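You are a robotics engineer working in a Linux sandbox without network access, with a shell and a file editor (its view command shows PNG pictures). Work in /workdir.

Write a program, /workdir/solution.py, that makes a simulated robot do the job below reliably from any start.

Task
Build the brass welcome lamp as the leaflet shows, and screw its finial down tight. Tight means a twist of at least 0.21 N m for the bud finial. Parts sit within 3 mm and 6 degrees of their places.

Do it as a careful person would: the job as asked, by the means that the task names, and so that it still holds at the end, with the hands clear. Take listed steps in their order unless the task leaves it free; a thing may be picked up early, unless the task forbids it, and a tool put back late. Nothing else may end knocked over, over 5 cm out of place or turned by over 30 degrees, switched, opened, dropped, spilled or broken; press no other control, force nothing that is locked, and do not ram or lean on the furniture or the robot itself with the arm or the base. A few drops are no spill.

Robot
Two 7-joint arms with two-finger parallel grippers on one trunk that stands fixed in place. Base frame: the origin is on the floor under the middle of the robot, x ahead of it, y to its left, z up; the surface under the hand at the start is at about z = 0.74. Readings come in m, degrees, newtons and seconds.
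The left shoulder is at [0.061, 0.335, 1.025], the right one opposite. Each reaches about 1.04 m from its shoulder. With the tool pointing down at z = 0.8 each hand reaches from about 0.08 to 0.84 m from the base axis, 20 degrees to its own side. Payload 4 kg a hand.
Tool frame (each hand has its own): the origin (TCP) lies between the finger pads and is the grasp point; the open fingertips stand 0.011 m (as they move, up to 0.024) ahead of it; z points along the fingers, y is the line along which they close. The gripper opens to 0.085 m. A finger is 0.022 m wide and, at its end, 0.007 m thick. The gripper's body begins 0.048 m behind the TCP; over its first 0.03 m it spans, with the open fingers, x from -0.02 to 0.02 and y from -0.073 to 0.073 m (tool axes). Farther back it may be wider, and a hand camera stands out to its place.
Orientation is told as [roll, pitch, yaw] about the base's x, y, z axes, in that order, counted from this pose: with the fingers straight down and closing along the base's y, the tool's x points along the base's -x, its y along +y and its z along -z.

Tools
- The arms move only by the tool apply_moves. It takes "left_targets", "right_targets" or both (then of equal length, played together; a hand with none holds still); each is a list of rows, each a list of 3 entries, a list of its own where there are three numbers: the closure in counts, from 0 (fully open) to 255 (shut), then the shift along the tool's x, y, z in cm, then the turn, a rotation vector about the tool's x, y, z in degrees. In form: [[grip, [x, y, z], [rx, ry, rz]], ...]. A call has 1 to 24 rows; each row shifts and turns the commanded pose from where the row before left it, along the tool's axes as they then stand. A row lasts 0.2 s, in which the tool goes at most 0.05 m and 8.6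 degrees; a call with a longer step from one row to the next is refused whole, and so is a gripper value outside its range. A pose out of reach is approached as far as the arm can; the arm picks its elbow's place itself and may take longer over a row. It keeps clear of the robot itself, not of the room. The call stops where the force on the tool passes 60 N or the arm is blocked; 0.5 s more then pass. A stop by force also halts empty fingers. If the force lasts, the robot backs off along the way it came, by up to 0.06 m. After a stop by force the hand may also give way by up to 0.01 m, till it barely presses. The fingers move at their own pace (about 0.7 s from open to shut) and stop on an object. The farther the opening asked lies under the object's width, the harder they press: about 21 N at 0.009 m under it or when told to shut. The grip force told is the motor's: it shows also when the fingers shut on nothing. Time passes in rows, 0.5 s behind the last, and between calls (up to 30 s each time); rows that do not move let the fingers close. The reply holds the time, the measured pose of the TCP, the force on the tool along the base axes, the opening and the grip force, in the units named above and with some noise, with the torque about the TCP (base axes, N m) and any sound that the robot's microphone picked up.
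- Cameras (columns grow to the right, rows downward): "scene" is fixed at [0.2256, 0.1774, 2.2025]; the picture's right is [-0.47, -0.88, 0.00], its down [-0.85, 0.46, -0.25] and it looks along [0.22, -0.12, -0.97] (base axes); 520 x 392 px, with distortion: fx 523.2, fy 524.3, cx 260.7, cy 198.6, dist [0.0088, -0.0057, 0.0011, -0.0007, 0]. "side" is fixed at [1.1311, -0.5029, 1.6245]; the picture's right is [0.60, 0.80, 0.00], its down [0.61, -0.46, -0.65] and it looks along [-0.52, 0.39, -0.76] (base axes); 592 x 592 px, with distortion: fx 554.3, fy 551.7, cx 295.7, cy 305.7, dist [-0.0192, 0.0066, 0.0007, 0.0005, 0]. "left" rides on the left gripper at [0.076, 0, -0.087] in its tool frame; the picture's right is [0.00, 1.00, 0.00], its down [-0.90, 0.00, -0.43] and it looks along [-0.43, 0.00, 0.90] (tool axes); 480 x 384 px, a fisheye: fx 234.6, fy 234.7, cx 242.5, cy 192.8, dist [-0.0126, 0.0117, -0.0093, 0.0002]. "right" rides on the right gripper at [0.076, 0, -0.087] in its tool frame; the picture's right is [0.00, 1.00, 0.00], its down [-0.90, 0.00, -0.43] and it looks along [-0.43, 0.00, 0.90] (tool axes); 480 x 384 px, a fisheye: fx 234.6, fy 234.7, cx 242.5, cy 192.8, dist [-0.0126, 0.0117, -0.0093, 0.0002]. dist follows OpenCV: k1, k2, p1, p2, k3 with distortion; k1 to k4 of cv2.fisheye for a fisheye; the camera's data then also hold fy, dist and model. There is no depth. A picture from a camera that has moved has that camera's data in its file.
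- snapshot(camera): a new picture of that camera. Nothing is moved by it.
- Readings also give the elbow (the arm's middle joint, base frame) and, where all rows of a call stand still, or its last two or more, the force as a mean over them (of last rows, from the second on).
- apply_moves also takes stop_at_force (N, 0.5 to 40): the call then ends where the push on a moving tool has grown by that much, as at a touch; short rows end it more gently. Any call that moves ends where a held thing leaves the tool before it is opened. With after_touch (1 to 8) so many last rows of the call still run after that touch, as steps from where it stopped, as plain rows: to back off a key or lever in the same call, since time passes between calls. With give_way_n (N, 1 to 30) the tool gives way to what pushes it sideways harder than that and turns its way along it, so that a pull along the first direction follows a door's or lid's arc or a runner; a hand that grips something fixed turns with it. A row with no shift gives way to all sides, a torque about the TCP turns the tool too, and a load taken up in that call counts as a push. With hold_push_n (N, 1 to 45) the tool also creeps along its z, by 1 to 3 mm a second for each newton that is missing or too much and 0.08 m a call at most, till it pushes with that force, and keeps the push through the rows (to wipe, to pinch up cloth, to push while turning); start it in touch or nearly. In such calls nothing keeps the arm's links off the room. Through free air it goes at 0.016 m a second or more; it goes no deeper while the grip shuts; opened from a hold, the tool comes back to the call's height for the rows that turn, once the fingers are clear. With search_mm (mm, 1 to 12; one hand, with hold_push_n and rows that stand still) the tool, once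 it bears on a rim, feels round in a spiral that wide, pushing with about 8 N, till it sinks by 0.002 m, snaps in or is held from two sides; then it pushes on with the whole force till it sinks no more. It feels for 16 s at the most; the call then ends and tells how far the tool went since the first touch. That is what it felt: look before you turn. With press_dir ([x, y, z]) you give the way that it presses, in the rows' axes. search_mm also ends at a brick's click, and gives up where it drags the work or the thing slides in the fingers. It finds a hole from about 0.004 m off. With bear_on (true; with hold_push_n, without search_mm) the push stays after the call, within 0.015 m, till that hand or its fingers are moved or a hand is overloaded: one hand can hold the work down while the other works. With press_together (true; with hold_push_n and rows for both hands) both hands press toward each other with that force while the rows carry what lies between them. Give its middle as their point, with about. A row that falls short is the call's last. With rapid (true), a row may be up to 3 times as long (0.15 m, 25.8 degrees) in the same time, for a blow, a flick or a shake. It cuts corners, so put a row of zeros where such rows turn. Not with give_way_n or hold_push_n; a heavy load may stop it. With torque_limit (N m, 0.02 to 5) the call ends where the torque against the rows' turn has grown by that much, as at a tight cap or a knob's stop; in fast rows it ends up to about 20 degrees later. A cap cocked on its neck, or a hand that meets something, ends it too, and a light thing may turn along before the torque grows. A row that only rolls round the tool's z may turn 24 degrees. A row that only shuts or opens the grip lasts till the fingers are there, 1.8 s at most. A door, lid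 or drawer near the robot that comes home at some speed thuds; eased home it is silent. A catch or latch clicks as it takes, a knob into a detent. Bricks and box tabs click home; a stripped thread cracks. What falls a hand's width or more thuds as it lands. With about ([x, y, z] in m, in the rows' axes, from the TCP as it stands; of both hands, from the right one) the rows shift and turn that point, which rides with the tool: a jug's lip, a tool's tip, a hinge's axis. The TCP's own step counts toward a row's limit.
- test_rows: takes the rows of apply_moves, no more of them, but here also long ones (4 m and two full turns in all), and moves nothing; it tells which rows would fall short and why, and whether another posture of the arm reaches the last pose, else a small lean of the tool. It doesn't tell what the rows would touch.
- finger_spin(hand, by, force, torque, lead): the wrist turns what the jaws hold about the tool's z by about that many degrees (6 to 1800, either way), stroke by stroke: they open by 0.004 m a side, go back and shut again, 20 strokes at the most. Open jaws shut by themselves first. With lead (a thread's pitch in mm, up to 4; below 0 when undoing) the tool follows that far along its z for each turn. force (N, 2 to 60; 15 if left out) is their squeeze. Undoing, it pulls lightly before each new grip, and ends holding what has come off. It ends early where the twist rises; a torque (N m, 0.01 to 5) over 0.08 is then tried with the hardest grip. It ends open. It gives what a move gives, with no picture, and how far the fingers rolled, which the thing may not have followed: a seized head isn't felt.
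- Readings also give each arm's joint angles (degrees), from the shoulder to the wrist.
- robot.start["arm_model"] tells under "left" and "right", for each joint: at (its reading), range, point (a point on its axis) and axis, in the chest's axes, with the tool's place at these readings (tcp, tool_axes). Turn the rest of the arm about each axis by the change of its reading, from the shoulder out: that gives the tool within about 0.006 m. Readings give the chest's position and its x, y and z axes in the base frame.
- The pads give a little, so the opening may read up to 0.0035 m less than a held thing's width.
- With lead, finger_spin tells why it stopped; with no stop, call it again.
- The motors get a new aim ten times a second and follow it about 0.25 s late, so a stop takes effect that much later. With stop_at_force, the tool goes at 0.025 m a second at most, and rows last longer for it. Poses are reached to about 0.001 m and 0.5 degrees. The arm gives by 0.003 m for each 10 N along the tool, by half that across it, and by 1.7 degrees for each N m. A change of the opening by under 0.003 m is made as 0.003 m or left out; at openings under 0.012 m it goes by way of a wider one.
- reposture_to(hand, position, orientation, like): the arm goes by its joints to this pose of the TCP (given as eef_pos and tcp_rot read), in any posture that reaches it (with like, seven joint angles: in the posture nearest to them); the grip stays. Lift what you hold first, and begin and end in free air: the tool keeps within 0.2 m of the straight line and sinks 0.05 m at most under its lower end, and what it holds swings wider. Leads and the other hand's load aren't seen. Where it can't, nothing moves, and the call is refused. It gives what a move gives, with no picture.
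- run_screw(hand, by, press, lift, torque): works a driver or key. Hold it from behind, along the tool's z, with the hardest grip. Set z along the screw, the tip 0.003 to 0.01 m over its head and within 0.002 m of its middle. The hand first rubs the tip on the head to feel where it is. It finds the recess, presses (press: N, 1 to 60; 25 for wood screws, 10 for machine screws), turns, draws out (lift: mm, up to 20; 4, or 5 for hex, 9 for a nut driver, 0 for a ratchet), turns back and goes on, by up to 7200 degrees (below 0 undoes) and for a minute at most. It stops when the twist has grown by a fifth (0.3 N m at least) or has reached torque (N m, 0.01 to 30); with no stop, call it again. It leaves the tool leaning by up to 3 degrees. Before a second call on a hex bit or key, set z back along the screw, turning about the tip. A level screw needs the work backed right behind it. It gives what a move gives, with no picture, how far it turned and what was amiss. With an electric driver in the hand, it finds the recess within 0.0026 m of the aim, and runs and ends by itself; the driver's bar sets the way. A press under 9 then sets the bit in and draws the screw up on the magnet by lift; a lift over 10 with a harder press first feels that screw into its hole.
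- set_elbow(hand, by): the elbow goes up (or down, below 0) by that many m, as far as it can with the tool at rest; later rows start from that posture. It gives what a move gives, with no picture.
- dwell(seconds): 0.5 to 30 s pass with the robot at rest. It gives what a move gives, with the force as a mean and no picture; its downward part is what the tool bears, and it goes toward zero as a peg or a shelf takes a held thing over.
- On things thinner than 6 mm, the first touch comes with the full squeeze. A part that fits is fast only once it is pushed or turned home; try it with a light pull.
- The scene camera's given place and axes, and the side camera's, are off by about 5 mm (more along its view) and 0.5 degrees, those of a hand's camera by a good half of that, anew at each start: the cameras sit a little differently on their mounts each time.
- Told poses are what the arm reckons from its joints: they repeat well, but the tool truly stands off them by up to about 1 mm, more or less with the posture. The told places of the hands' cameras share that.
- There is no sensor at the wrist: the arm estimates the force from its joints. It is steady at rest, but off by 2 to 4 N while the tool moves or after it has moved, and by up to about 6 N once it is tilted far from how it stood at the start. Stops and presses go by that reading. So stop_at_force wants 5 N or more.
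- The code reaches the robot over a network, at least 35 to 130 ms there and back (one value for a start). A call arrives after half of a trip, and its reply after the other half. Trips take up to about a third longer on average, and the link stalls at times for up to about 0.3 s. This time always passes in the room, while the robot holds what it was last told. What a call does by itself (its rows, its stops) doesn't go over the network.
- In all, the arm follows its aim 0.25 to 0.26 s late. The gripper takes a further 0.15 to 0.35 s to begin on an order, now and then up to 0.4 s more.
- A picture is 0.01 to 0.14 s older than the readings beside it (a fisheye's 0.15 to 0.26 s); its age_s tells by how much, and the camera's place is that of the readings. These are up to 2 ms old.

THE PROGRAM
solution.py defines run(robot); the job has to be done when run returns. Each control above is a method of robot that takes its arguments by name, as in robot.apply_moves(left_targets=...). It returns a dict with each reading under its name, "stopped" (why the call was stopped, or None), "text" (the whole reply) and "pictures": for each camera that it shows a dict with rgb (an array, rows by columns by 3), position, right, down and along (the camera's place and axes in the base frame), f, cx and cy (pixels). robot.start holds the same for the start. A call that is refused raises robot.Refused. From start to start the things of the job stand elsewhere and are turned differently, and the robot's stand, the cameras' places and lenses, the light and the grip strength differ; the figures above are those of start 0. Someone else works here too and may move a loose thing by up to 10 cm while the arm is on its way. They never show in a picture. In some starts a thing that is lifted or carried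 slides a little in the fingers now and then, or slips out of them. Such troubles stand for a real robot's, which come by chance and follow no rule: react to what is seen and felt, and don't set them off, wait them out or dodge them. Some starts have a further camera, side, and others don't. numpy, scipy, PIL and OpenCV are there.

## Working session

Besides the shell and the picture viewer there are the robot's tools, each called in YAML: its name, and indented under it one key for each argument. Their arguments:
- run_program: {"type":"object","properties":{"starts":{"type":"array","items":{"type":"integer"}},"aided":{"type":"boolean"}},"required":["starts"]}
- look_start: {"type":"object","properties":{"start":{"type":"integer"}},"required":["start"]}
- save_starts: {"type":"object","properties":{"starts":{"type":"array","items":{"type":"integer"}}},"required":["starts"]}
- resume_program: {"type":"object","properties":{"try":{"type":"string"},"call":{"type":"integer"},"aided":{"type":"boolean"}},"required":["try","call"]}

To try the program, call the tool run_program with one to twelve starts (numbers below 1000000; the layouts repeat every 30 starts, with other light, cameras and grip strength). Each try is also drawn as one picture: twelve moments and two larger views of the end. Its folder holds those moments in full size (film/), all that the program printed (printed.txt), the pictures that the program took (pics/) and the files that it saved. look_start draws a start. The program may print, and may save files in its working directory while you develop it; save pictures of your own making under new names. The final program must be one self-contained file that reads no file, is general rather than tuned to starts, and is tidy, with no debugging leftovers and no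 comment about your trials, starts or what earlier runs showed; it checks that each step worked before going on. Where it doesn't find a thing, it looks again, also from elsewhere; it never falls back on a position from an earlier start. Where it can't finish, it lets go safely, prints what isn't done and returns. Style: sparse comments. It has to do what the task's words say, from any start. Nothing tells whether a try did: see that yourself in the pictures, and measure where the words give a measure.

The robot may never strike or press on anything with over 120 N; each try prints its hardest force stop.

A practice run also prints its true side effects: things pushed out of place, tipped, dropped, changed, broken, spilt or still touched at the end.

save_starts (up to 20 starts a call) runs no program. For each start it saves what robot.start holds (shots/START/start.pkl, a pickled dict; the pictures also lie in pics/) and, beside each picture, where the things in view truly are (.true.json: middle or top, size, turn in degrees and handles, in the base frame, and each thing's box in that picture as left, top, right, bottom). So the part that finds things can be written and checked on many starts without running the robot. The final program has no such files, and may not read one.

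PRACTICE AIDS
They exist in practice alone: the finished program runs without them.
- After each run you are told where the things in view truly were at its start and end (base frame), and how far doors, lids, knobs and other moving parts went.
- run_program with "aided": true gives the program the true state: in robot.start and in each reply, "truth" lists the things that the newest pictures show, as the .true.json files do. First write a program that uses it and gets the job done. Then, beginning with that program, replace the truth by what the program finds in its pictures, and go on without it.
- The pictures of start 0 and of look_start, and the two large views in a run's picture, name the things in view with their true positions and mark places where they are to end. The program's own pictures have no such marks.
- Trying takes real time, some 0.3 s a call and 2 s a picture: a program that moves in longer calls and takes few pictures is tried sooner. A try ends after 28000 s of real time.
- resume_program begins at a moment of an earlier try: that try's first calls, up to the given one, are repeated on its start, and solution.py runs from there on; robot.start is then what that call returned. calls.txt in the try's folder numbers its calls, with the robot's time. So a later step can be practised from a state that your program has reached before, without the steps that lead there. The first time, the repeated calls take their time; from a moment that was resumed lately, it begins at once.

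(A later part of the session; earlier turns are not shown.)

```bash
cd /workdir && sed -n 420,780p src/g_job.py
```

```text
        def gap(other):
            return min(length(other.centre - part.centre) for part in parts) - other.shape.radius

        def out_of_the_way(other):
            return gap(other) > 130 and self.can_take(other)

        neighbours = sorted((other for other in self.loose if other not in parts and gap(other) < 70), key=gap)
        if not any(self.set_aside(other, out_of_the_way) for other in neighbours):
            note('BOLDER', self.boldness)  #DEV
            self.boldness = (self.boldness + 1.5) % 6
            if not self.boldness:
                self.tried = []
                any(self.drag(part) for part in parts)
                raise Setback(f'the {parts[0].shape.name} lies where neither hand can take it')

    def drag(self, part):
        """Draws a part toward open space with the shut fingertips behind it, or else on it; False if neither works."""
        ways = np.array([spin[:3, 0] for spin in SPINS])
        way = ways[self.rate_places(part, (part.centre + 50 * ways)[:, :2])[1].argmin()]
        points = carry(part.pose, part.shape.skin)
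        apart = length(points[:, :2] - part.centre[:2])
        points = points[apart < apart.min() + 9]
        places = [(back / 50, (*(part.centre - back * way)[:2], TABLE + 5)) for back in range(20, 70, 10)]
        places.append((3.0, (*points[:, :2].mean(0), points[:, 2].max() + 2)))
        coming, leaving = (Passage(self.things(part), own, HOVER, 2.0) for own in ([part], []))
        options = []
        for extra, place in places:
            pull = shift(way * (40 + length(place[:2] - part.centre[:2])))
            for cost, plan, passages in ways_to_take(self.hands, Thing(part.shape, shift(*place)), PRESSES, coming):
                tool = plan.part.pose @ plan.grip.pose
                passages.append((leaving, plan.hand, pull @ tool, Z, 0, 0))
                options.append((cost + extra, (plan.hand, tool, plan.way, pull), passages))
        _, choice = cheapest(options)
        if choice is None:
            return False
        hand, tool, way_in, pull = choice
        note('DRAG', part.shape.name, part.centre, hand.name, tool[:3, 3], pull[:3, 3], round(tilt_of(tool)))  #DEV
        self.park(self.other(hand))
        hand.set_opening(0)
        self.travel(hand, shift(way_in * HOVER) @ tool)
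        hand.way_out = hand.pose
        if not hand.feel(tool, 6, 3.0):
            hand.feel(above(tool, max(1.5 - table_clearance(tool, 0), -10)), 6, 0.7)
        hand.move(above(hand.pose, -min(2.5, table_clearance(hand.pose, 0) - 1)), 1.0)
        hand.feel(pull @ hand.pose, 25, 4.0)
        hand.way_out = above(hand.pose, HOVER)
        hand.back_out()
        return True

    def hand_over(self, part):
        """Stands up an arm that lies on its side: one hand lifts it by the tenon, the other takes it from there."""
        _, plan = cheapest(ways_to_take(self.hands, part, TENON_GRIPS, self.taking(part)))
        if plan is None:
            return False
        giver, taker = plan.hand, self.other(plan.hand)
        meeting = Passage(self.things(part), [], HOVER, 13.0)
        _, choice = cheapest(ways_to_meet(giver, plan.grip, taker, all_grips(ARM), meeting))
        note('HAND OVER', part.centre, giver.name, choice and (choice[0][:3, 3], choice[1]))  #DEV
        if choice is None:
            return False
        pose, grip = choice
        if not self.pick(plan):
            return True
        self.travel(giver, pose @ plan.grip.pose)
        self.check_hold(giver, [giver.look()])
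        part = Thing(ARM, giver.pose @ giver.held.pose, IN_AIR)
        if not self.grasp(Plan(taker, part, grip, -(part.pose @ grip.pose)[:3, 2])):
            raise Setback('the other hand cannot take the arm')
        taker.held, taker.way_out = Thing(ARM, inverse(taker.pose) @ part.pose, GRIPPED), None
        giver.way_out = giver.pose @ shift(-HOVER * Z)
        giver.let_go()
        giver.back_out()
        self.park(giver)
        self.check_hold(taker, [taker.look()])
        self.get_rid(taker)
        return True

    # ------------------------------------------------------------ making room

    def choose_site(self):
        """The place within both hands' reach to which the foot is most easily slid."""
        here = self.lamp[0].pose[:2, 3]
        fixed = [outline_of(thing) for thing in self.furniture]
        loose = [(outline_of(part), part.shape) for part in self.loose]
        least, best = math.inf, here
        for site in [here, *lattice((self.table[0][0] + 85, -180), (620, 180), 15.0)]:
            reach = [length(site - hand.shoulder[:2]) for hand in self.hands]
            if max(reach) > REACH + 12 * (site is here) or min(reach) < 440:
                continue
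            overlap = max([0] + [max(78 - gap_to_lane(points, here, site).min(), 95 - length(points - site).min())
                                 for points in fixed])
            cost = 0.05 * overlap if site is here else 1 + length(site - here) / 150 + overlap
            for points, shape in loose:
                if site is not here and gap_to_lane(points, here, site).min() < 76:
                    cost += 1
                elif length(points - site).min() < (125 if shape in STEPS[4:] else 90):
                    cost += 0.6
            if cost < least:
                least, best = cost, site
        return best

    def site_foot(self):
        foot = self.lamp[0]
        here, self.site = foot.pose[:2, 3], self.choose_site()
        note('SITE', here, self.site)  #DEV
        if length(self.site - here) < 1:
            return True
        blocking = [part for part in self.loose if gap_to_lane(outline_of(part), here, self.site).min() < 76]
        if any(self.set_aside(part, self.can_take) for part in blocking):
            return False
        way = shift(*(self.site - here), 0)
        around = Obstacles(self.things(foot))
        there = Passage(self.things(foot), [Thing(FOOT, way @ foot.pose)], HOVER, 5.0)
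        options = [(cost, plan, passages + [(there, plan.hand, way @ tool, plan.way, *plan.grip[1:3])])
                   for cost, plan, passages in ways_to_take(self.hands, foot, GRIPS[FOOT], self.taking(foot))
                   for tool in [foot.pose @ plan.grip.pose]
                   if plan.way is not Z and around.allow(plan.hand, between(tool, way @ tool), 4)]
        _, plan = cheapest(options)
        if plan is None:
            raise Setback('the foot cannot be slid')
        if self.grasp(plan):
            hand, start = plan.hand, plan.hand.pose
            hand.feel(shift(*(self.site - foot.pose[:2, 3]), 0) @ start, 35, 5.0)
            self.shift_lamp(hand.pose[:3, 3] - start[:3, 3])
            hand.way_out = shift(plan.way * HOVER) @ hand.pose
            hand.let_go()
            hand.back_out()
            self.measure(foot, self.look_around(hand, (20, -20)), 0.3, coarse=(10, 6, 4, 3))
        return False

    def make_room(self):
        """Moves away the parts that the growing lamp would shut in."""
        return not any(not self.can_take(part) and self.set_aside(part, self.can_take) for part in list(self.loose))

    # ------------------------------------------------------------ assembling

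    def free_seats(self, shape):
        foot = self.lamp[0]
        if shape is ARM:
            seats = [Seat(self.on_lamp(HUB)[0], [spin @ IN_SLOT], TENON_DEPTH, None) for spin in SPINS[::4]]
        elif shape is CUP:
            poses = [ON_PAD @ spin for spin in SPINS]
            seats = [Seat(arm, poses, ARM.high[2] - PAD_TOP, None) for arm in self.on_lamp(ARM)]
        else:
            spins = SPINS
            if shape is SMALL_DISH:
                spins = [turn(Z, heading(self.on_lamp(HUB)[0].pose[:3, 0])) @ spin for spin in SPINS[2::4]]
            seats = [Seat(foot, [above(spin, LEVEL[shape]) for spin in spins], ROD_TOP - LEVEL[shape],
                          lambda points: points[:, 2] > max(LEVEL[shape] + 2, 160))]
        taken = [part.pose[:3, 3] for part in self.on_lamp(shape)]
        return [seat for seat in seats if all(length(self.goals(seat)[0][:3, 3] - place) > 12 for place in taken)]

    def best_plan(self, parts):
        """The cheapest way found to bring one of these like parts to a free seat: its cost, plan and seat."""
        best = math.inf, None, None
        for seat, part in itertools.product(self.free_seats(parts[0].shape), parts):
            takes = ways_to_take(self.hands, part, GRIPS[part.shape], self.taking(part))
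            cost, plan = cheapest(ways_to_carry(takes, self.goals(seat), self.leaving(seat, part)))
            if cost < best[0]:
                best = cost, plan, seat
            if cost < 0.7:
                break
        return best

    def can_add(self, part):
        return self.best_plan([part])[0] < 3.5

    def aim(self, hand, seat):
        """Measures the seat and the held part in the same pictures."""
        mouth = carry(seat.base.pose @ seat.poses[0], [seat.entry * Z, max(seat.entry - 25, 0) * Z])
        views = self.look_around(hand, (45, -45, 0), mouth)
        widest = self.widest()
        trial = Thing(widest.shape, widest.pose, UPRIGHT)
        self.measure(trial, views, 0.15, self.things(widest), coarse=(8, 5, 3), fine=())
        if has_moved(trial, widest.pose, 2.0, 90):
            self.shift_lamp(trial.centre - widest.centre)
        before = seat.base.pose
        self.measure(seat.base, views, 0.25, keep=seat.keep, fine=(4, 2.5, 1.5, 1.5))
        if seat.base.shape is HUB:
            for arm in self.on_lamp(ARM):
                arm.pose = seat.base.pose @ inverse(before) @ arm.pose
        self.check_hold(hand, views)

    def insert(self, hand, tool, entry):
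        """Lowers the held part into its seat, trying places close by while it lands on the rim."""
        ahead = unit(hand.pose[:3, 0] * [1, 1, 0])
        for a, b in PECKS:
            mouth = shift(a * ahead + b * np.cross(Z, ahead) + entry * Z) @ tool
            hand.come_down(mouth)
            hand.feel(above(hand.pose, -10.5), 5, 0.7)
            note('peck', a, b, 'off line', hand.pose[:3, 3] - mouth[:3, 3])  #DEV
            depth = mouth[2, 3] - hand.pose[2, 3]
            if (hand.held.shape is FINIAL and depth > 2.5) or (depth > 4 and hand.press_down(tool[2, 3])):
                return
            hand.move(above(hand.pose, mouth[2, 3] + 8 - hand.pose[2, 3]), 4.0)
        raise Setback(f'the {hand.held.shape.name} does not go in')

    def screw_down(self, hand, seated):
        """Turns the finial till the twist stops it, following it down as far as its seat."""
        hand.held, level = None, hand.pose[2, 3]
        for _ in range(8):
            if hand.spin(540, 1.2 * TIGHT):
                return
            level = max(level - 1.5 * PITCH, seated)
            hand.set_opening(hand.grip.opening)
            if hand.feel(above(hand.pose, level - hand.pose[2, 3]), 8, 3.0):
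                break
        raise Setback('the finial does not come tight')

    def tighten(self):
        finial = self.on_lamp(FINIAL)[0]
        _, plan = cheapest(ways_to_take(self.hands, finial, GRIPS[FINIAL], self.taking(finial)))
        if plan is None or not self.grasp(plan):
            raise Setback('neither hand gets at the finial')
        hand = plan.hand
        self.screw_down(hand, hand.pose[2, 3] - (finial.pose[2, 3] - TABLE - LEVEL[FINIAL]))
        tight = hand.spin(120, 2 * TIGHT) or hand.spin(120, 1.3 * TIGHT)
        views = self.withdraw(hand)
        self.measure(finial, views, 0.25)
        note('TIGHT', tight, finial.pose[2, 3] - TABLE - LEVEL[FINIAL])  #DEV
        self.tight = tight and finial.pose[2, 3] - TABLE - LEVEL[FINIAL] < 2.5

    def withdraw(self, hand):
        """Lets go and rises from the lamp, with two looks at it."""
        hand.let_go()
        hand.way_out = above(hand.pose, hand.way_out[2, 3] - hand.pose[2, 3])
        hand.move(above(hand.pose, 40), 8.0)
        views = [hand.look()]
        hand.back_out()
        return views + [hand.look()]

    def reseat(self, hand, grip, part, goal):
        """Takes hold of a part that sits badly, and turns it about its own axis or else presses it into its place."""
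        tool, hand.grip, hand.way_out = part.pose @ grip.pose, grip, hand.pose
        hand.move(above(tool, hand.pose[2, 3] - tool[2, 3]))
        if hand.feel(above(tool, 3), 6, 3.0):
            return
        hand.settle(tool)
        hand.set_opening(grip.width - 12)
        hand.held = Thing(part.shape, inverse(grip.pose), GRIPPED)
        if lies_flat(part, goal):
            hand.move(shift(part.pose[:3, 3] - goal[:3, 3]) @ goal @ inverse(part.pose) @ hand.pose, 2.0)
        else:
            hand.move(above(goal @ grip.pose, max(part.pose[2, 3] - goal[2, 3], 0) + 1.5), 2.0)
            hand.press_down((goal @ grip.pose)[2, 3])

    def add(self, shape):
        parts = [part for part in self.loose if part.shape is shape]
        if not parts:
            raise Setback(f'no {shape.name} is in sight')
        cost, plan, seat = self.best_plan(parts)
        if plan is None:
            return self.unblock(parts)
        hand = plan.hand
        note('ADD', shape.name, plan.part.centre, hand.name, np.array(plan.grip[1:]), 'cost %.2f' % cost, 'way', plan.way)  #DEV
        if not self.pick(plan):
            return
        part = Thing(shape, self.goals(seat)[0], SEATED)
        self.doubtful = [other for other in self.doubtful if length(other.centre - part.centre) > 12] + [part]
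        number = self.bring(hand, seat)
        self.aim(hand, seat)
        part.pose = self.goals(seat)[number]
        grip = plan.grip._replace(pose=inverse(hand.held.pose))
        tool = part.pose @ grip.pose
        hand.way_out = above(tool, max(seat.entry + 14, 60))
        self.insert(hand, tool, seat.entry)
        if shape is FINIAL:
            self.screw_down(hand, tool[2, 3])
        views = self.withdraw(hand)
        if shape is HUB:
            self.find_slots(part, views)
        goal = part.pose
        self.measure(part, views, 0.25, fine=(4, 2.5, 1.5, 1.5))
        note('PLACED', shape.name, step_between(goal, part.pose, shape.centre))  #DEV
        for _ in range(4 if shape is SMALL_DISH else 2):
            if shape is not FINIAL and not sits_well(part, goal):
                self.reseat(hand, grip, part, goal)
                self.measure(part, self.withdraw(hand), 0.25, fine=(4, 2.5, 1.5, 1.5))
                note('RESEATED', shape.name, step_between(goal, part.pose, shape.centre))  #DEV
        self.lamp.append(self.doubtful.pop())
        self.askew += [part] * (shape is not FINIAL and not sits_well(part, goal))
        self.boldness, self.tried, self.missed, self.unsure = 0.0, [], [], not self.missing()

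    def find_slots(self, hub, views):
        trials = [Thing(HUB, hub.pose @ turn(Z, angle), SEATED) for angle in range(0, 60, 4)]
        hub.pose = max(trials, key=lambda trial: fit(trial, views, self.things(hub), fine=(2.5, 1.5))).pose

    # ------------------------------------------------------------ the whole job

    def free_hands(self):
        """Backs both hands out of where they are, and sets down what they hold."""
        for hand in sorted(self.hands, key=lambda hand: bool(hand.held)):
            if hand.grip and not hand.held:
                hand.let_go()
            hand.back_out()
            if not hand.held and self.other(hand).held:
                self.park(hand)
        for hand in self.hands:
            try:
                if hand.held:
                    self.check_hold(hand, [hand.look()])
                    self.get_rid(hand)
            except Setback:
                hand.back_out()
                if hand.held:
                    self.lay_down(hand)

    def advance(self):
        """Does the next thing that the job needs."""
        if self.unsure:
            self.free_hands()
            self.survey()
            self.unsure = False
        elif len(self.lamp) == 1 and not self.prepared:
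            self.prepared = self.site_foot() and self.make_room()
        elif self.on_lamp(FINIAL) and not self.tight:
            self.tighten()
        else:
            self.add(STEPS[len(self.lamp) - 1])

    def build(self):
        if self.table is None: self.wake()  #DEV
        #FINAL self.wake()
        most, tries, trouble = 0, 0, 'the work does not get on'
        while self.unsure or self.missing():
            if tries > TRIES:
                raise Setback(trouble)
            note_state(self, 'survey' if self.unsure else STEPS[len(self.lamp) - 1].name)  #DEV
            try:
                self.advance()
            except (Setback, ValueError) as error:
                note('SETBACK', error, '' if isinstance(error, Setback) else traceback.format_exc())  #DEV
                self.unsure, self.prepared, trouble = True, False, str(error)
                print('Looking again:', trouble)
                CALLS[1] += 1  #DEV
                if CALLS[1] > MAX_SETBACKS: raise Setback('dev limit')  #DEV
            most, tries = max(most, len(self.lamp)), 0 if len(self.lamp) > most else tries + 1

    def retire(self):
        """Sets down what the hands hold and takes them clear of the work."""
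        for step in (self.free_hands, self.free_hands, *(functools.partial(self.park, hand) for hand in self.hands)):
            with contextlib.suppress(Setback):
                step()

    def shortcomings(self):
        lines = [f'{shape.name}: {count} not on the lamp' for shape, count in self.missing().items()]
        lines += [f'{part.shape.name}: sits askew' for part in self.askew if part in self.lamp]
        return lines + ['finial: not tight'] * (not self.tight)


def run(robot):
    job = Job(robot)
    try:
        job.build()
    except Setback as trouble:
        print('Stopped:', trouble)
    finally:
        note_save(job)  #DEV
        job.retire()
    shortcomings = job.shortcomings()
    print('Not done: ' + '; '.join(shortcomings) if shortcomings else 'The lamp is built and its finial is tight.')
```

```bash
cd /workdir && awk '/STEP small dish/{f=1} /STEP finial/{f=0} f' runs/047_start90/log.txt | cut -c1-190
```

```text
STEP small dish call 832 cpu 181 clock 1347 MB 307
ADD small dish [679.2 340.4 749.6] left [26.  36.   0.1] cost 0.31 way [0. 0. 1.]
 .833 l appl 14  t1150 [678.5 340.5 832.7] F [ 0.4  0.  -0.9] w41.5 M [0.01, 0.1, 0.03] q [-18  49  19  77   6  47 -70] [ -8  48   0  77  24  50 -83]  
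 .834 l appl 1  t1151 [678.1 340.1 832.6] F [ 0.4  0.1 -1.5] w35.7 M [0.04, 0.11, 0.0] q [-18  49  19  77   6  47 -70] [ -8  48   0  77  24  50 -83]  
 .835 l appl 2  t1152 [695.4 329.6 832.3] F [ 0.8  0.1 -1.5] w35.7 M [0.1, 0.17, -0.04] q [-18  51  18  72   5  50 -70] [ -9  51   0  72  23  52 -83]  
 .836 l appl 1  t1153 [695.6 329.5 832.6] F [ 0.6  0.1 -1.3] w35.7 M [0.09, 0.15, -0.03] q [-18  51  18  72   5  50 -70] [ -9  50   0  72  23  52 -83]  
 .838 l appl 4  t1154 [659.9 351.1 832.3] F [0.7 0.1 0.1] w35.7 M [0.14, 0.18, -0.04] q [-18  47  19  82   6  44 -70] [ -7  46   0  82  25  47 -84]  
 .839 l appl 1  t1155 [660.4 350.6 832.4] F [0.8 0.2 0.2] w35.7 M [0.14, 0.19, -0.05] q [-18  47  19  82   6  44 -70] [ -7  46   0  82  25  47 -84]  
fit 164 grasp small dish score 0.77 at [680.  340.1 739.6] moved [ 0.8 -0.3 -0.2  0.  -0.  -0. ] doubt [0.24, 0.24, 0.37]
fit 165 confirm small dish score 0.77 at [680.  340.1 739.5] moved [ 0.  -0.  -0.2  0.  -0.  -0. ] doubt [0.24, 0.24, 0.37]
 .841 l appl 3  t1156 [680.3 339.3 833.4] F [ 0.8  0.6 -1.2] w35.7 M [-0.08, 0.16, -0.09] q [-18  49  19  77   6  48 -70] [ -8  49   0  76  25  50 -84]  
 .842 l appl 11 {'stop_at_force': 8} t1159 [679.  339.8 781.1] F [ 0.9 -0.5 -1.1] w35.7 M [0.14, 0.13, 0.11] q [-18  54  19  79   5  41 -71] [ -8  53   0  78  27  44 -87]  
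 .843 l appl 5 {'stop_at_force': 6} t1161 [679.1 339.  774.8] F [ 0.6 -0.1 -0.4] w35.7 M [0.1, 0.18, 0.08] q [-19  54  19  79   5  41 -72] [ -8  54   0  78  28  44 -88]  
 .844 l appl 1  t1161 [679.2 339.1 775. ] F [ 0.6 -0.1 -0.4] w35.7 M [0.11, 0.18, 0.08] q [-19  54  19  79   5  41 -72] [ -8  54   0  78  28  44 -88]  
fit 166 confirm small dish score 0.75 at [680.  340.  739.2] moved [-0.1 -0.2 -0.3 -0.   0.  -0. ] doubt [0.17, 0.17, 0.34]
 .846 l appl 1  t1162 [679.8 340.4 772.8] F [ 1.  -0.7 -0.5] w35.7 M [0.16, 0.23, 0.12] q [-18  54  19  79   5  41 -71] [ -8  54   0  78  27  44 -87]  
 .847 l appl 1  t1163 [679.6 339.2 772.8] F [ 1.   0.1 -0.5] w35.7 M [0.09, 0.17, 0.12] q [-19  54  19  79   5  41 -72] [ -8  54   0  78  28  44 -88]  
 .848 l appl 1  t1164 [679.9 338.7 772.5] F [ 0.6  0.1 -0.7] w25.2 M [0.14, 0.14, 0.13] q [-19  55  19  79   5  41 -72] [ -8  54   0  78  28  44 -88]  
 .849 l appl 8  t1166 [679.6 339.  833.6] F [-1.6  0.6 -3. ] w25.2 M [-0.06, -0.07, 0.0] q [-19  49  20  77   5  48 -70] [ -8  48   0  76  25  50 -84]  
 .850 l appl 1  t1167 [679.7 339.  833.3] F [-1.6  0.6 -2.9] w25.2 M [-0.07, -0.06, 0.0] q [-19  49  20  77   5  47 -70] [ -8  48   0  77  25  50 -84]  
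fit 167 check_hold small dish score 0.65 at [-10.6   0.1  31.6] moved [-0.1  0.6 -0.   0.  -0.3 -0. ] doubt [0.2, 0.28, 0.28]
fit 168 check_hold small dish score 0.71 at [-11.1   0.1  32.3] moved [-0.7  0.6  0.6  0.  -1.8  0. ] doubt [0.38, 0.27, 1.03]
fit 169 check_hold small dish score 0.66 at [-10.7   0.1  31.6] moved [-0.1  0.1  0.  -0.  -0.4 -0. ] doubt [0.2, 0.28, 0.28]
 .852 l appl 19  t1172 [ 581.6  -13.2 1024.6] F [ 1.1  0.1 -1.8] w25.2 M [0.1, 0.27, -0.09] q [-26  30 -13  74  11  55 -10] [-34  30   0  74   2  55  -4]  
 .853 l appl 5  t1173 [ 527.8  -33.  1025.2] F [ 0.   1.  -1.1] w25.2 M [-0.09, 0.16, -0.02] q [-31  26 -13  81  12  53 -17] [-40  26   0  81   4  53 -11]  
 .854 l appl 1  t1174 [ 527.9  -33.3 1024.7] F [ 0.   0.8 -1.3] w25.2 M [-0.09, 0.17, -0.02] q [-31  26 -13  81  12  53 -17] [-40  26   0  81   4  53 -11]  
 .856 l appl 8  t1176 [ 573.    43.4 1024.6] F [ 1.1 -0.2 -1.9] w25.2 M [-0.01, 0.15, 0.1] q [-20  26 -14  82   8  52  -5] [-29  25   0  83   0  52   2]  
 .857 l appl 1  t1177 [ 573.2   43.7 1024.6] F [ 1.2 -0.1 -2.1] w25.2 M [-0.02, 0.17, 0.08] q [-20  26 -14  82   8  52  -5] [-29  25   0  82   0  52   2]  
 .859 l appl 5  t1179 [ 529.6   16.7 1024.6] F [ 0.3 -0.2 -0.7] w25.2 M [0.04, 0.08, 0.11] q [-25  23 -14  87  10  50 -11] [-34  22   0  87   2  50  -5]  
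 .860 l appl 1  t1179 [ 529.7   16.7 1024.3] F [ 0.4 -0.1 -0.7] w25.2 M [0.04, 0.08, 0.11] q [-25  23 -14  87  10  50 -11] [-34  22   0  87   2  50  -4]  
fit 170 aim large dish score 0.89 at [582.6 -15.9 803. ] moved [ 0.3 -0.2  0.  -0.   0.   0.1] doubt [0.27, 0.27, 0.29]
fit 171 aim foot score 0.40 at [581.8 -14.5 739.9] moved [-1.5  0.1 -0.  -0.  -0.   0. ] doubt [0.35, 0.43, 0.3]
fit 172 check_hold small dish score 0.59 at [-10.9   0.1  31.6] moved [-0.2 -0.   0.   0.  -1.  -0.2] doubt [0.15, 0.18, 0.25]
fit 173 check_hold small dish score 0.62 at [-10.9   0.2  33. ] moved [-0.2  0.   1.4 -0.2  0.9 -0.2] doubt [0.23, 0.17, 0.65]
fit 174 check_hold small dish score 0.60 at [-11.1   0.1  31.7] moved [-0.2  0.   0.  -0.  -0.7  0. ] doubt [0.15, 0.17, 0.25]
 .862 l appl 6  t1181 [ 580.   -12.8 1018.3] F [ 0.3  0.2 -2.3] w25.2 M [-0.01, 0.15, 0.07] q [-27  30 -12  78  11  51 -11] [-34  29   0  78   2  51  -5]  
 .863 l appl 1  t1182 [ 580.3  -13.2 1016. ] F [ 0.4  0.4 -2. ] w25.2 M [-0.06, 0.17, 0.15] q [-26  30 -13  77  11  52 -11] [-34  29   0  78   2  51  -5]  
 .864 l appl 1  t1183 [ 579.3  -13.7 1014.3] F [ 1.1  0.5 -1.9] w25.2 M [-0.06, 0.17, 0.21] q [-27  30 -12  78  11  51 -11] [-34  29   0  78   2  51  -5]  
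 .865 l appl 1  t1184 [ 580.3  -13.8 1012. ] F [ 1.3  0.3 -1.6] w25.2 M [0.11, 0.21, 0.22] q [-26  30 -13  78  11  50 -11] [-34  29   0  79   2  49  -4]  
 .866 l appl 16 {'stop_at_force': 5} t1187 [ 580.2  -13.5 1000.6] F [ 1.9  0.3 -1.4] w25.2 M [-0.03, 0.3, 0.17] q [-26  30 -12  80  12  48 -11] [-34  30   0  80   2  48  -5]  
peck -0.2 0 off line [ 0.2 -0.1 -8.8]
 .867 l appl 4 {'stop_at_force': 9} t1189 [579.6 -13.3 981.3] F [ 1.9 -0.2 -1.5] w24.9 M [0.07, 0.25, 0.18] q [-27  31 -12  82  12  45 -12] [-34  30   0  82   2  44  -5]  
 .868 l appl 10 {'stop_at_force': 6} t1191 [579.9 -13.1 977.8] F [1.  0.2 2.7] w24.9 M [0.14, 0.31, 0.22] q [-27  31 -12  82  12  45 -12] [-34  31   0  83   2  44  -5]  
seated 0.39970005321652025
 .869 l appl 1  t1193 [579.9 -13.1 977.7] F [ 1.2 -0.3 -0.2] w36.5 M [0.09, 0.26, 0.22] q [-27  31 -12  82  12  45 -12] [-34  31   0  83   2  44  -5]  
 .870 l appl 5  t1195 [ 579.2  -12.5 1015.8] F [0.7 0.4 0.8] w36.5 M [-0.11, 0.11, 0.03] q [-26  30 -13  78  11  51 -11] [-34  29   0  78   2  50  -4]  
 .871 l appl 1  t1196 [ 579.2  -12.6 1015.7] F [0.8 0.4 0.6] w36.5 M [-0.1, 0.1, 0.02] q [-26  30 -13  78  11  51 -11] [-34  29   0  78   2  50  -4]  
 .873 l appl 2  t1197 [ 579.3  -12.9 1037.3] F [1.5 0.6 0. ] w36.5 M [-0.08, 0.27, 0.03] q [-26  29 -13  75  11  54 -10] [-34  28   0  76   2  54  -4]  
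 .874 l appl 1  t1197 [ 579.4  -12.9 1036.9] F [1.5 0.6 0. ] w36.5 M [-0.07, 0.27, 0.03] q [-26  29 -13  75  11  54 -10] [-34  28   0  76   2  54  -4]  
fit 175 add small dish score 0.69 at [582.4 -14.7 943.6] moved [ 0.5 -0.2 -0.3 -0.1 -0.2  5.3] doubt [0.22, 0.25, 0.69]
PLACED small dish [ 0.5 -0.1 -0.3 -0.1 -0.2  5.3]
 .876 l appl 1  t1198 [ 581.2  -14.6 1036.8] F [-0.2 -0.2  0.6] w36.5 M [-0.05, 0.08, 0.15]   
 .877 l appl 19 {'stop_at_force': 6} t1203 [580.5 -13.6 980.7] F [ 1.  -0.2  0.6] w36.5 M [0.11, 0.1, 0.14]   
 .878 l appl 1  t1203 [579.4 -13.3 976.6] F [ 0.8 -0.1  0.1] w36.5 M [0.13, 0.08, 0.11]   
 .879 l appl 1  t1204 [581.  -13.8 978.1] F [ 0.3 -0.2  0.4] w36.5 M [0.0, 0.0, 0.09]   
 .880 l appl 1  t1205 [581.1 -14.2 977. ] F [ 0.3 -0.2  0.5] w36.5 M [0.02, 0.0, 0.08]   
 .881 l appl 1  t1206 [579.8 -13.5 976.9] F [ 0.3 -0.4  0.7] w36.5 M [0.04, 0.08, 0.06]   
 .882 l appl 1  t1207 [579.8 -13.4 976.9] F [ 0.7 -0.1  0.8] w24.9 M [0.1, 0.16, 0.03]   
 .883 l appl 3  t1208 [579.8 -13.6 976.9] F [ 1.  -0.3  0.1] w24.9 M [-0.1, 0.12, -0.09] q [-27  31 -12  82  12  44 -12] [-34  31   0  83   2  44  -5]  
 .884 l appl 1  t1209 [579.8 -13.6 977. ] F [0.8 0.  0.1] w36.5 M [-0.09, 0.15, -0.08] q [-27  31 -12  82  12  44 -12] [-34  31   0  83   2  44  -5]  
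 .885 l appl 5  t1211 [ 579.8  -13.1 1017.1] F [ 1.2 -0.2 -1.3] w36.5 M [0.09, -0.05, -0.11] q [-26  29 -13  78  11  51 -11] [-34  29   0  78   2  50  -5]  
 .886 l appl 1  t1212 [ 579.8  -13.2 1016.5] F [ 1.2 -0.2 -1.3] w36.5 M [0.09, -0.04, -0.12] q [-26  30 -13  78  11  51 -11] [-34  29   0  78   2  50  -5]  
 .888 l appl 2  t1213 [ 579.2  -14.  1037.1] F [ 0.1 -0.5 -0.2] w36.5 M [0.25, -0.1, -0.15] q [-26  29 -13  75  11  54 -11] [-34  28   0  76   2  53  -5]  
 .889 l appl 1  t1213 [ 579.4  -13.9 1036.8] F [ 0.1 -0.5  0. ] w36.5 M [0.25, -0.1, -0.15] q [-26  29 -13  75  11  54 -11] [-34  28   0  76   2  53  -5]  
fit 176 add small dish score 0.69 at [582.3 -15.1 943.4] moved [-0.1 -0.4 -0.2  0.  -0.1 -0.8] doubt [0.22, 0.25, 0.68]
RESEATED small dish [ 0.4 -0.5 -0.5 -0.1 -0.3  4.6]
 .891 l appl 1  t1214 [ 581.2  -14.  1037.1] F [ 0.8 -0.5  0.1] w36.5 M [0.22, 0.04, -0.24]   
 .892 l appl 20 {'stop_at_force': 6} t1219 [581.2 -14.3 981.1] F [ 0.1 -0.4  0.9] w36.5 M [0.09, -0.09, -0.07]   
 .893 l appl 1  t1220 [580.3 -14.  976.4] F [ 0.8 -0.4  0.7] w36.5 M [0.0, 0.14, -0.1]   
 .894 l appl 1  t1220 [580.3 -14.  976.9] F [ 0.8 -0.5  0.4] w36.5 M [0.08, 0.14, -0.03]   
 .895 l appl 1  t1221 [580.1 -13.9 976.9] F [ 1.2 -0.4  0.3] w36.5 M [0.0, 0.21, -0.03]   
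 .896 l appl 1  t1222 [580.1 -14.1 977.2] F [ 0.9 -0.3  0.3] w36.5 M [0.02, 0.13, -0.02]   
 .897 l appl 1  t1223 [580.1 -14.1 977.1] F [0.9 0.  0.1] w25.2 M [-0.02, 0.12, -0.05]   
 .898 l appl 3  t1224 [581.2 -14.2 977.2] F [ 1.4 -0.9 -0.8] w24.9 M [0.16, 0.14, -0.04] q [-27  32 -12  82  13  45 -12] [-34  31   0  82   3  45  -5]  
 .899 l appl 1  t1225 [581.2 -14.2 977.3] F [ 1.5 -1.  -0.8] w36.5 M [0.16, 0.16, -0.04] q [-27  32 -12  82  13  45 -12] [-34  31   0  82   3  45  -5]  
 .900 l appl 5  t1227 [ 580.8  -14.4 1017.3] F [ 0.9 -0.3 -0.8] w36.5 M [-0.04, 0.27, -0.08] q [-27  30 -13  77  12  52 -11] [-34  29   0  77   3  51  -5]  
 .901 l appl 1  t1228 [ 580.9  -14.4 1016.8] F [ 0.9 -0.2 -0.9] w36.5 M [-0.05, 0.27, -0.07] q [-27  30 -13  77  12  52 -11] [-34  29   0  77   3  51  -5]  
 .903 l appl 2  t1229 [ 580.5  -14.3 1037.3] F [ 0.9  0.2 -0.9] w36.5 M [-0.04, 0.13, -0.15] q [-27  29 -13  75  11  55 -11] [-34  28   0  75   2  54  -5]  
 .904 l appl 1  t1229 [ 580.8  -14.1 1036.8] F [ 0.8  0.3 -0.9] w36.5 M [-0.05, 0.12, -0.15] q [-27  29 -13  75  11  55 -11] [-34  28   0  75   2  54  -5]  
fit 177 add small dish score 0.71 at [583.1 -14.9 943.3] moved [ 0.8  0.1 -0.1 -0.  -0.   1.5] doubt [0.22, 0.25, 0.69]
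RESEATED small dish [ 1.2 -0.4 -0.6 -0.1 -0.3  6. ]
 .906 l appl 1  t1230 [ 581.2  -13.6 1037.4] F [-0.2 -0.8  0.6] w36.5 M [0.19, 0.2, -0.11]   
 .907 l appl 20 {'stop_at_force': 6} t1235 [582.6 -13.5 978.8] F [ 0.6 -1.2  0.7] w36.5 M [0.26, 0.09, 0.09]   
 .908 l appl 1  t1236 [581.1 -14.2 976.1] F [ 0.8 -1.2  0.7] w36.5 M [0.25, 0.15, -0.03]   
 .909 l appl 1  t1236 [580.9 -14.6 977.7] F [ 0.6 -1.2  0.4] w36.5 M [0.32, 0.14, -0.04]   
 .910 l appl 1  t1237 [581.1 -13.8 976.6] F [ 0.2 -0.8  0.6] w36.5 M [0.22, -0.01, -0.03]   
 .911 l appl 1  t1238 [581.1 -13.8 976.7] F [ 0.1 -0.9  0.7] w25.2 M [0.22, -0.01, -0.03]   
 .912 l appl 4  t1240 [581.5 -13.6 976.7] F [ 0.7 -1.4  0.8] w24.9 M [0.26, 0.15, 0.08] q [-26  32 -13  82  12  45 -12] [-34  31   0  82   2  44  -5]  
 .913 l appl 1  t1241 [581.5 -13.6 976.8] F [ 1.1 -1.4  0.8] w36.5 M [0.24, 0.15, 0.07] q [-26  32 -13  82  12  45 -12] [-34  31   0  82   2  44  -5]  
 .914 l appl 5  t1242 [ 581.5  -13.5 1016.3] F [ 0.7 -0.1  0.2] w36.5 M [0.07, 0.07, 0.14] q [-26  30 -13  77  12  51 -11] [-34  29   0  78   2  51  -5]  
 .915 l appl 1  t1243 [ 581.5  -13.4 1016.3] F [ 0.5 -0.1  0.3] w36.5 M [0.07, 0.07, 0.14] q [-26  30 -13  77  12  51 -11] [-34  29   0  78   2  51  -5]  
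 .917 l appl 2  t1244 [ 581.3  -14.1 1037. ] F [ 1.  -0.5 -0.7] w36.5 M [0.09, 0.01, 0.06] q [-26  29 -13  75  11  54 -11] [-34  28   0  75   2  54  -5]  
 .918 l appl 1  t1245 [ 581.3  -14.1 1037.1] F [ 1.  -0.5 -0.7] w36.5 M [0.09, 0.01, 0.07] q [-26  29 -13  75  11  54 -11] [-34  28   0  75   2  54  -5]  
fit 178 add small dish score 0.67 at [583.2 -14.5 943.2] moved [ 0.1  0.4 -0.   0.1  0.1  0.3] doubt [0.23, 0.27, 0.7]
RESEATED small dish [ 1.4 -0.  -0.7 -0.1 -0.2  6.3]
 .920 l appl 1  t1246 [ 581.7  -13.7 1037.9] F [-0.6 -0.2  0.4] w36.5 M [0.08, -0.12, 0.01]   
 .921 l appl 20 {'stop_at_force': 6} t1250 [582.4 -13.  978.5] F [-0.2 -0.9  0.6] w36.5 M [0.26, 0.0, -0.02]   
 .922 l appl 1  t1251 [581.1 -13.9 977.2] F [ 0.2 -1.1  0.1] w36.5 M [0.28, 0.02, 0.03]   
 .923 l appl 1  t1252 [581.  -13.9 976.1] F [ 0.6 -1.5  0.4] w36.5 M [0.35, 0.06, -0.05]   
 .924 l appl 1  t1253 [581.7 -13.2 976.9] F [-0.2 -1.2  0.1] w36.5 M [0.25, 0.01, -0.04]   
 .925 l appl 1  t1253 [581.4 -14.1 977.3] F [-0.3 -0.8 -0.1] w36.5 M [0.16, 0.06, 0.01]   
 .926 l appl 1  t1255 [581.4 -14.1 977.2] F [-0.3 -0.8 -0.1] w25.2 M [0.15, 0.06, -0.01]   
 .927 l appl 4  t1256 [581.7 -13.7 977.3] F [ 0.  -1.8 -0.1] w24.9 M [0.29, 0.1, 0.02] q [-26  32 -13  81  13  46 -13] [-34  31   0  82   2  45  -5]  
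 .928 l appl 1  t1257 [581.7 -13.6 977.3] F [ 0.2 -1.8 -0.3] w36.5 M [0.29, 0.08, 0.02] q [-26  32 -13  81  13  46 -13] [-34  31   0  82   2  45  -5]  
 .929 l appl 5  t1259 [ 581.   -14.2 1017.5] F [ 0.8 -1.6 -0.4] w36.5 M [0.29, 0.3, 0.04] q [-26  30 -13  77  12  52 -12] [-34  29   0  77   2  51  -5]  
 .930 l appl 1  t1259 [ 581.2  -14.1 1016.5] F [ 0.8 -1.6 -0.4] w36.5 M [0.29, 0.3, 0.04] q [-26  30 -13  77  12  52 -12] [-34  29   0  77   2  51  -5]  
 .932 l appl 2  t1260 [ 581.4  -13.2 1037.6] F [-0.2 -1.  -0.3] w36.5 M [0.13, 0.07, 0.09] q [-26  29 -14  74  11  55 -11] [-34  28   0  75   2  55  -5]  
 .933 l appl 1  t1261 [ 581.5  -13.3 1037.5] F [-0.2 -1.  -0.3] w36.5 M [0.13, 0.07, 0.08] q [-26  29 -14  74  11  55 -11] [-34  28   0  75   2  55  -5]  
fit 179 add small dish score 0.71 at [582.9 -14.3 943.2] moved [-0.3  0.2 -0.  -0.1 -0.  -0.3] doubt [0.23, 0.25, 0.69]
RESEATED small dish [ 1.1  0.2 -0.7 -0.1 -0.2  6. ]
```

```bash
cd /workdir && cat dump.py | head -60; grep -n -A14 'SMALL_DISH =' src/b_shapes.py; grep -n -B2 -A12 'def dish' src/b_shapes.py; grep -n 'SMALL_DISH' src/f_plan.py; grep -h -E '^(PLACED|RESEATED) small dish' runs/04[07]_start*/log.txt | head -60
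```

```text
"""python3 dump.py RUN fit [fit...] : overlays of recorded fits -> v/d.png"""
from dev import *
SH={s.name:s for s in (*KIT,RACK,LEAFLET)}
Camera.size=np.array([480,384])
def load_dump(run):
    D=pickle.load(open(f'/workdir/runs/{run}/dump.pkl','rb')); C={}
    for n,c in D['cameras'].items(): C[n]=Camera.__new__(Camera); vars(C[n]).update(c)
    class Lazy(dict):
        def __missing__(s,n):
            v=D['views'][n]; s[n]=View(cv2.imdecode(v['rgb'],1),C[v['hand']],v['tool'],gripper(v['opening']),v['held'] and Thing(SH[v['held'][0]],v['held'][1])); s[n].number=n; return s[n]
    return D,C,Lazy()
def get_fit(D,V,k):
    f=D['fits'][k]; views=[V[n].in_tool_frame() if f['local'] else V[n] for n in f['views']]
    return Thing(SH[f['shape']],f['pose'],f['spread']),views,[Thing(SH[n],p) for n,p in f['others'] if not np.allclose(p,f['before']) and not np.allclose(p,f['pose'])]
def surveys(run):
    """lists of the views of each survey"""
    D,C,V=load_dump(run); L=open(f'/workdir/runs/{run}/log.txt').read().split('\n'); out=[]; last=0
    for l in L:
        if l.startswith(' .'): last=int(l.split()[0][1:])
        if l.startswith('survey'): out.append([n for n in sorted(D['views']) if n<=last+1][-16:])
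    return D,C,V,out
if __name__=='__main__':
    D,C,V=load_dump(sys.argv[1]); ims=[]
    for k in sys.argv[2:]:
        k,_,sel=k.partition(':'); t,views,others=get_fit(D,V,int(k))
        if sel: views=[views[int(c)] for c in sel]
        for v in views:
            im=draw(v,[t],others,size=(400,400)); cv2.putText(im,f'{k}/{v.number}',(3,14),0,0.5,(255,255,255),1); ims.append(im)
    mont(ims,'/workdir/v/d.png',min(3,len(ims)))
159:SMALL_DISH = Shape('small dish', [sleeve([(13, 0), (31, 1.5), (40.5, 7), (44.3, 14.6, 2.1), (43, 14.8, 2.1), (38, 9),
160-                                          (28, 4.5), (13, 3.5), (13, 19.7)], 6)], pitched(0, 180), 60)
161-FINIAL = Shape('finial', [Turned([(4, 0), (14, 0), (14, 3.2), (10.8, 3.4), (16.1, 12), (15.8, 22.8), (4, 37.5),
162-                                  (0.7, 48), (AXIS, 48), (AXIS, 14), (4, 14)])], pitched(0, 90, 127))
163-CUP = Shape('oil cup', [Turned([(3.7, 0), (10.8, 0), (10.8, 2.5), (7.8, 5.5), (8.5, 9.8), (18, 15.4), (19.4, 26),
164-                                (17.7, 26), (16.5, 17), (8, 14), (AXIS, 14), (AXIS, 11), (3.7, 11)])],
165-            pitched(0, 63, 85, 180))
166-ARM = Shape('arm', [
167-    Slab([(-6.8, 0), (6.8, 0), (6.8, TENON_DEPTH), (12.6, TENON_DEPTH), (26.4, 21.6), (31.6, 23.4), (58, 17.9),
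168-          (58, 26), (39, 32), (29.4, 33.3), (25.9, 31.8), (13, 20.6), (-6.8, 20.6)], ARM_WIDTH),
169-    Turned([(AXIS, 16.3), (5.5, 16.5), (10.2, 23), (11, PAD_TOP), (2.6, PAD_TOP), (2.4, 36), (1.5, 37), (AXIS, 37)],
170-           x=PEG_AT)], ((0, 16), (90, -6), (-90, -6)), 360)
171-RACK = Shape('rack', [Slab([(-50, 0), (50, 0), (50, 6), (40, 6), (40, 24), (24, 24), (24, 6), (-16.5, 6), (-16.5, 20),
172-                            (-50, 20)], 240)], period=360)
173-LEAFLET = Shape('leaflet', [Slab([(0, 0), (190, 0), (165, 258), (157, 258)], 424)], period=360)
64:    SMALL_DISH: all_round(pinches(26, 11 * Z, 2.5, corner=1, spare=10)),
PLACED small dish [ 0.4 -0.3 -0.4 -0.  -0.2  0.2]
PLACED small dish [ 0.2 -1.  -0.4  0.4 -0.3  0.3]
PLACED small dish [-0.2  0.1 -0.1 -0.1  0.   0.1]
PLACED small dish [ 0.7 -0.1 -0.3  0.  -0.1  0.3]
PLACED small dish [-0.8 -0.1 -0.5  0.1 -0.3 -0.3]
PLACED small dish [ 0.6  0.8 -0.3  0.  -0.1 -0. ]
PLACED small dish [ 0.6 -0.3 -0.3  0.   0.1  0.2]
PLACED small dish [ 0.1 -0.9 -0.5  0.6  0.   0.6]
PLACED small dish [-0.5 -0.9 -0.2  0.  -0.2 -1.5]
PLACED small dish [ 0.8 -0.5 -0.1 -0.1  0.1 -0.2]
PLACED small dish [ 0.5 -0.2  0.1  0.   0.1 -0. ]
PLACED small dish [-0.  -0.7 -0.3  0.   0.  -0.2]
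PLACED small dish [ 0.7  0.1 -0.1  0.   0.   0.8]
PLACED small dish [ 0.5 -0.1 -0.3 -0.1 -0.2  5.3]
RESEATED small dish [ 0.4 -0.5 -0.5 -0.1 -0.3  4.6]
RESEATED small dish [ 1.2 -0.4 -0.6 -0.1 -0.3  6. ]
RESEATED small dish [ 1.4 -0.  -0.7 -0.1 -0.2  6.3]
RESEATED small dish [ 1.1  0.2 -0.7 -0.1 -0.2  6. ]
PLACED small dish [-0.7  1.2 -0.2 -0.1 -0.1 -0.1]
PLACED small dish [ 0.9  0.7 -0.5  0.1 -0.1  0.2]
PLACED small dish [-0.9 -0.  -0.5  0.2 -0.3  0.2]
PLACED small dish [-0.1  0.  -0.3 -0.   0.   0.2]
PLACED small dish [ 0.2 -0.6 -0.6  0.3 -0.4 -0.2]
PLACED small dish [-0.6 -0.7 -0.3 -0.   0.  -0.2]
PLACED small dish [ 0.8 -0.5 -0.3 -0.2 -0.1 -1.2]
PLACED small dish [ 0.2 -0.4 -0.4 -0.1 -0.1 -0.1]
PLACED small dish [ 0.5  0.2 -0.2  0.1 -0.1  0.1]
```

```bash
cd /workdir && python3 dump.py 047_start90 174 175 176 179 2>&1 | tail -5
```

```text
(no output)
```

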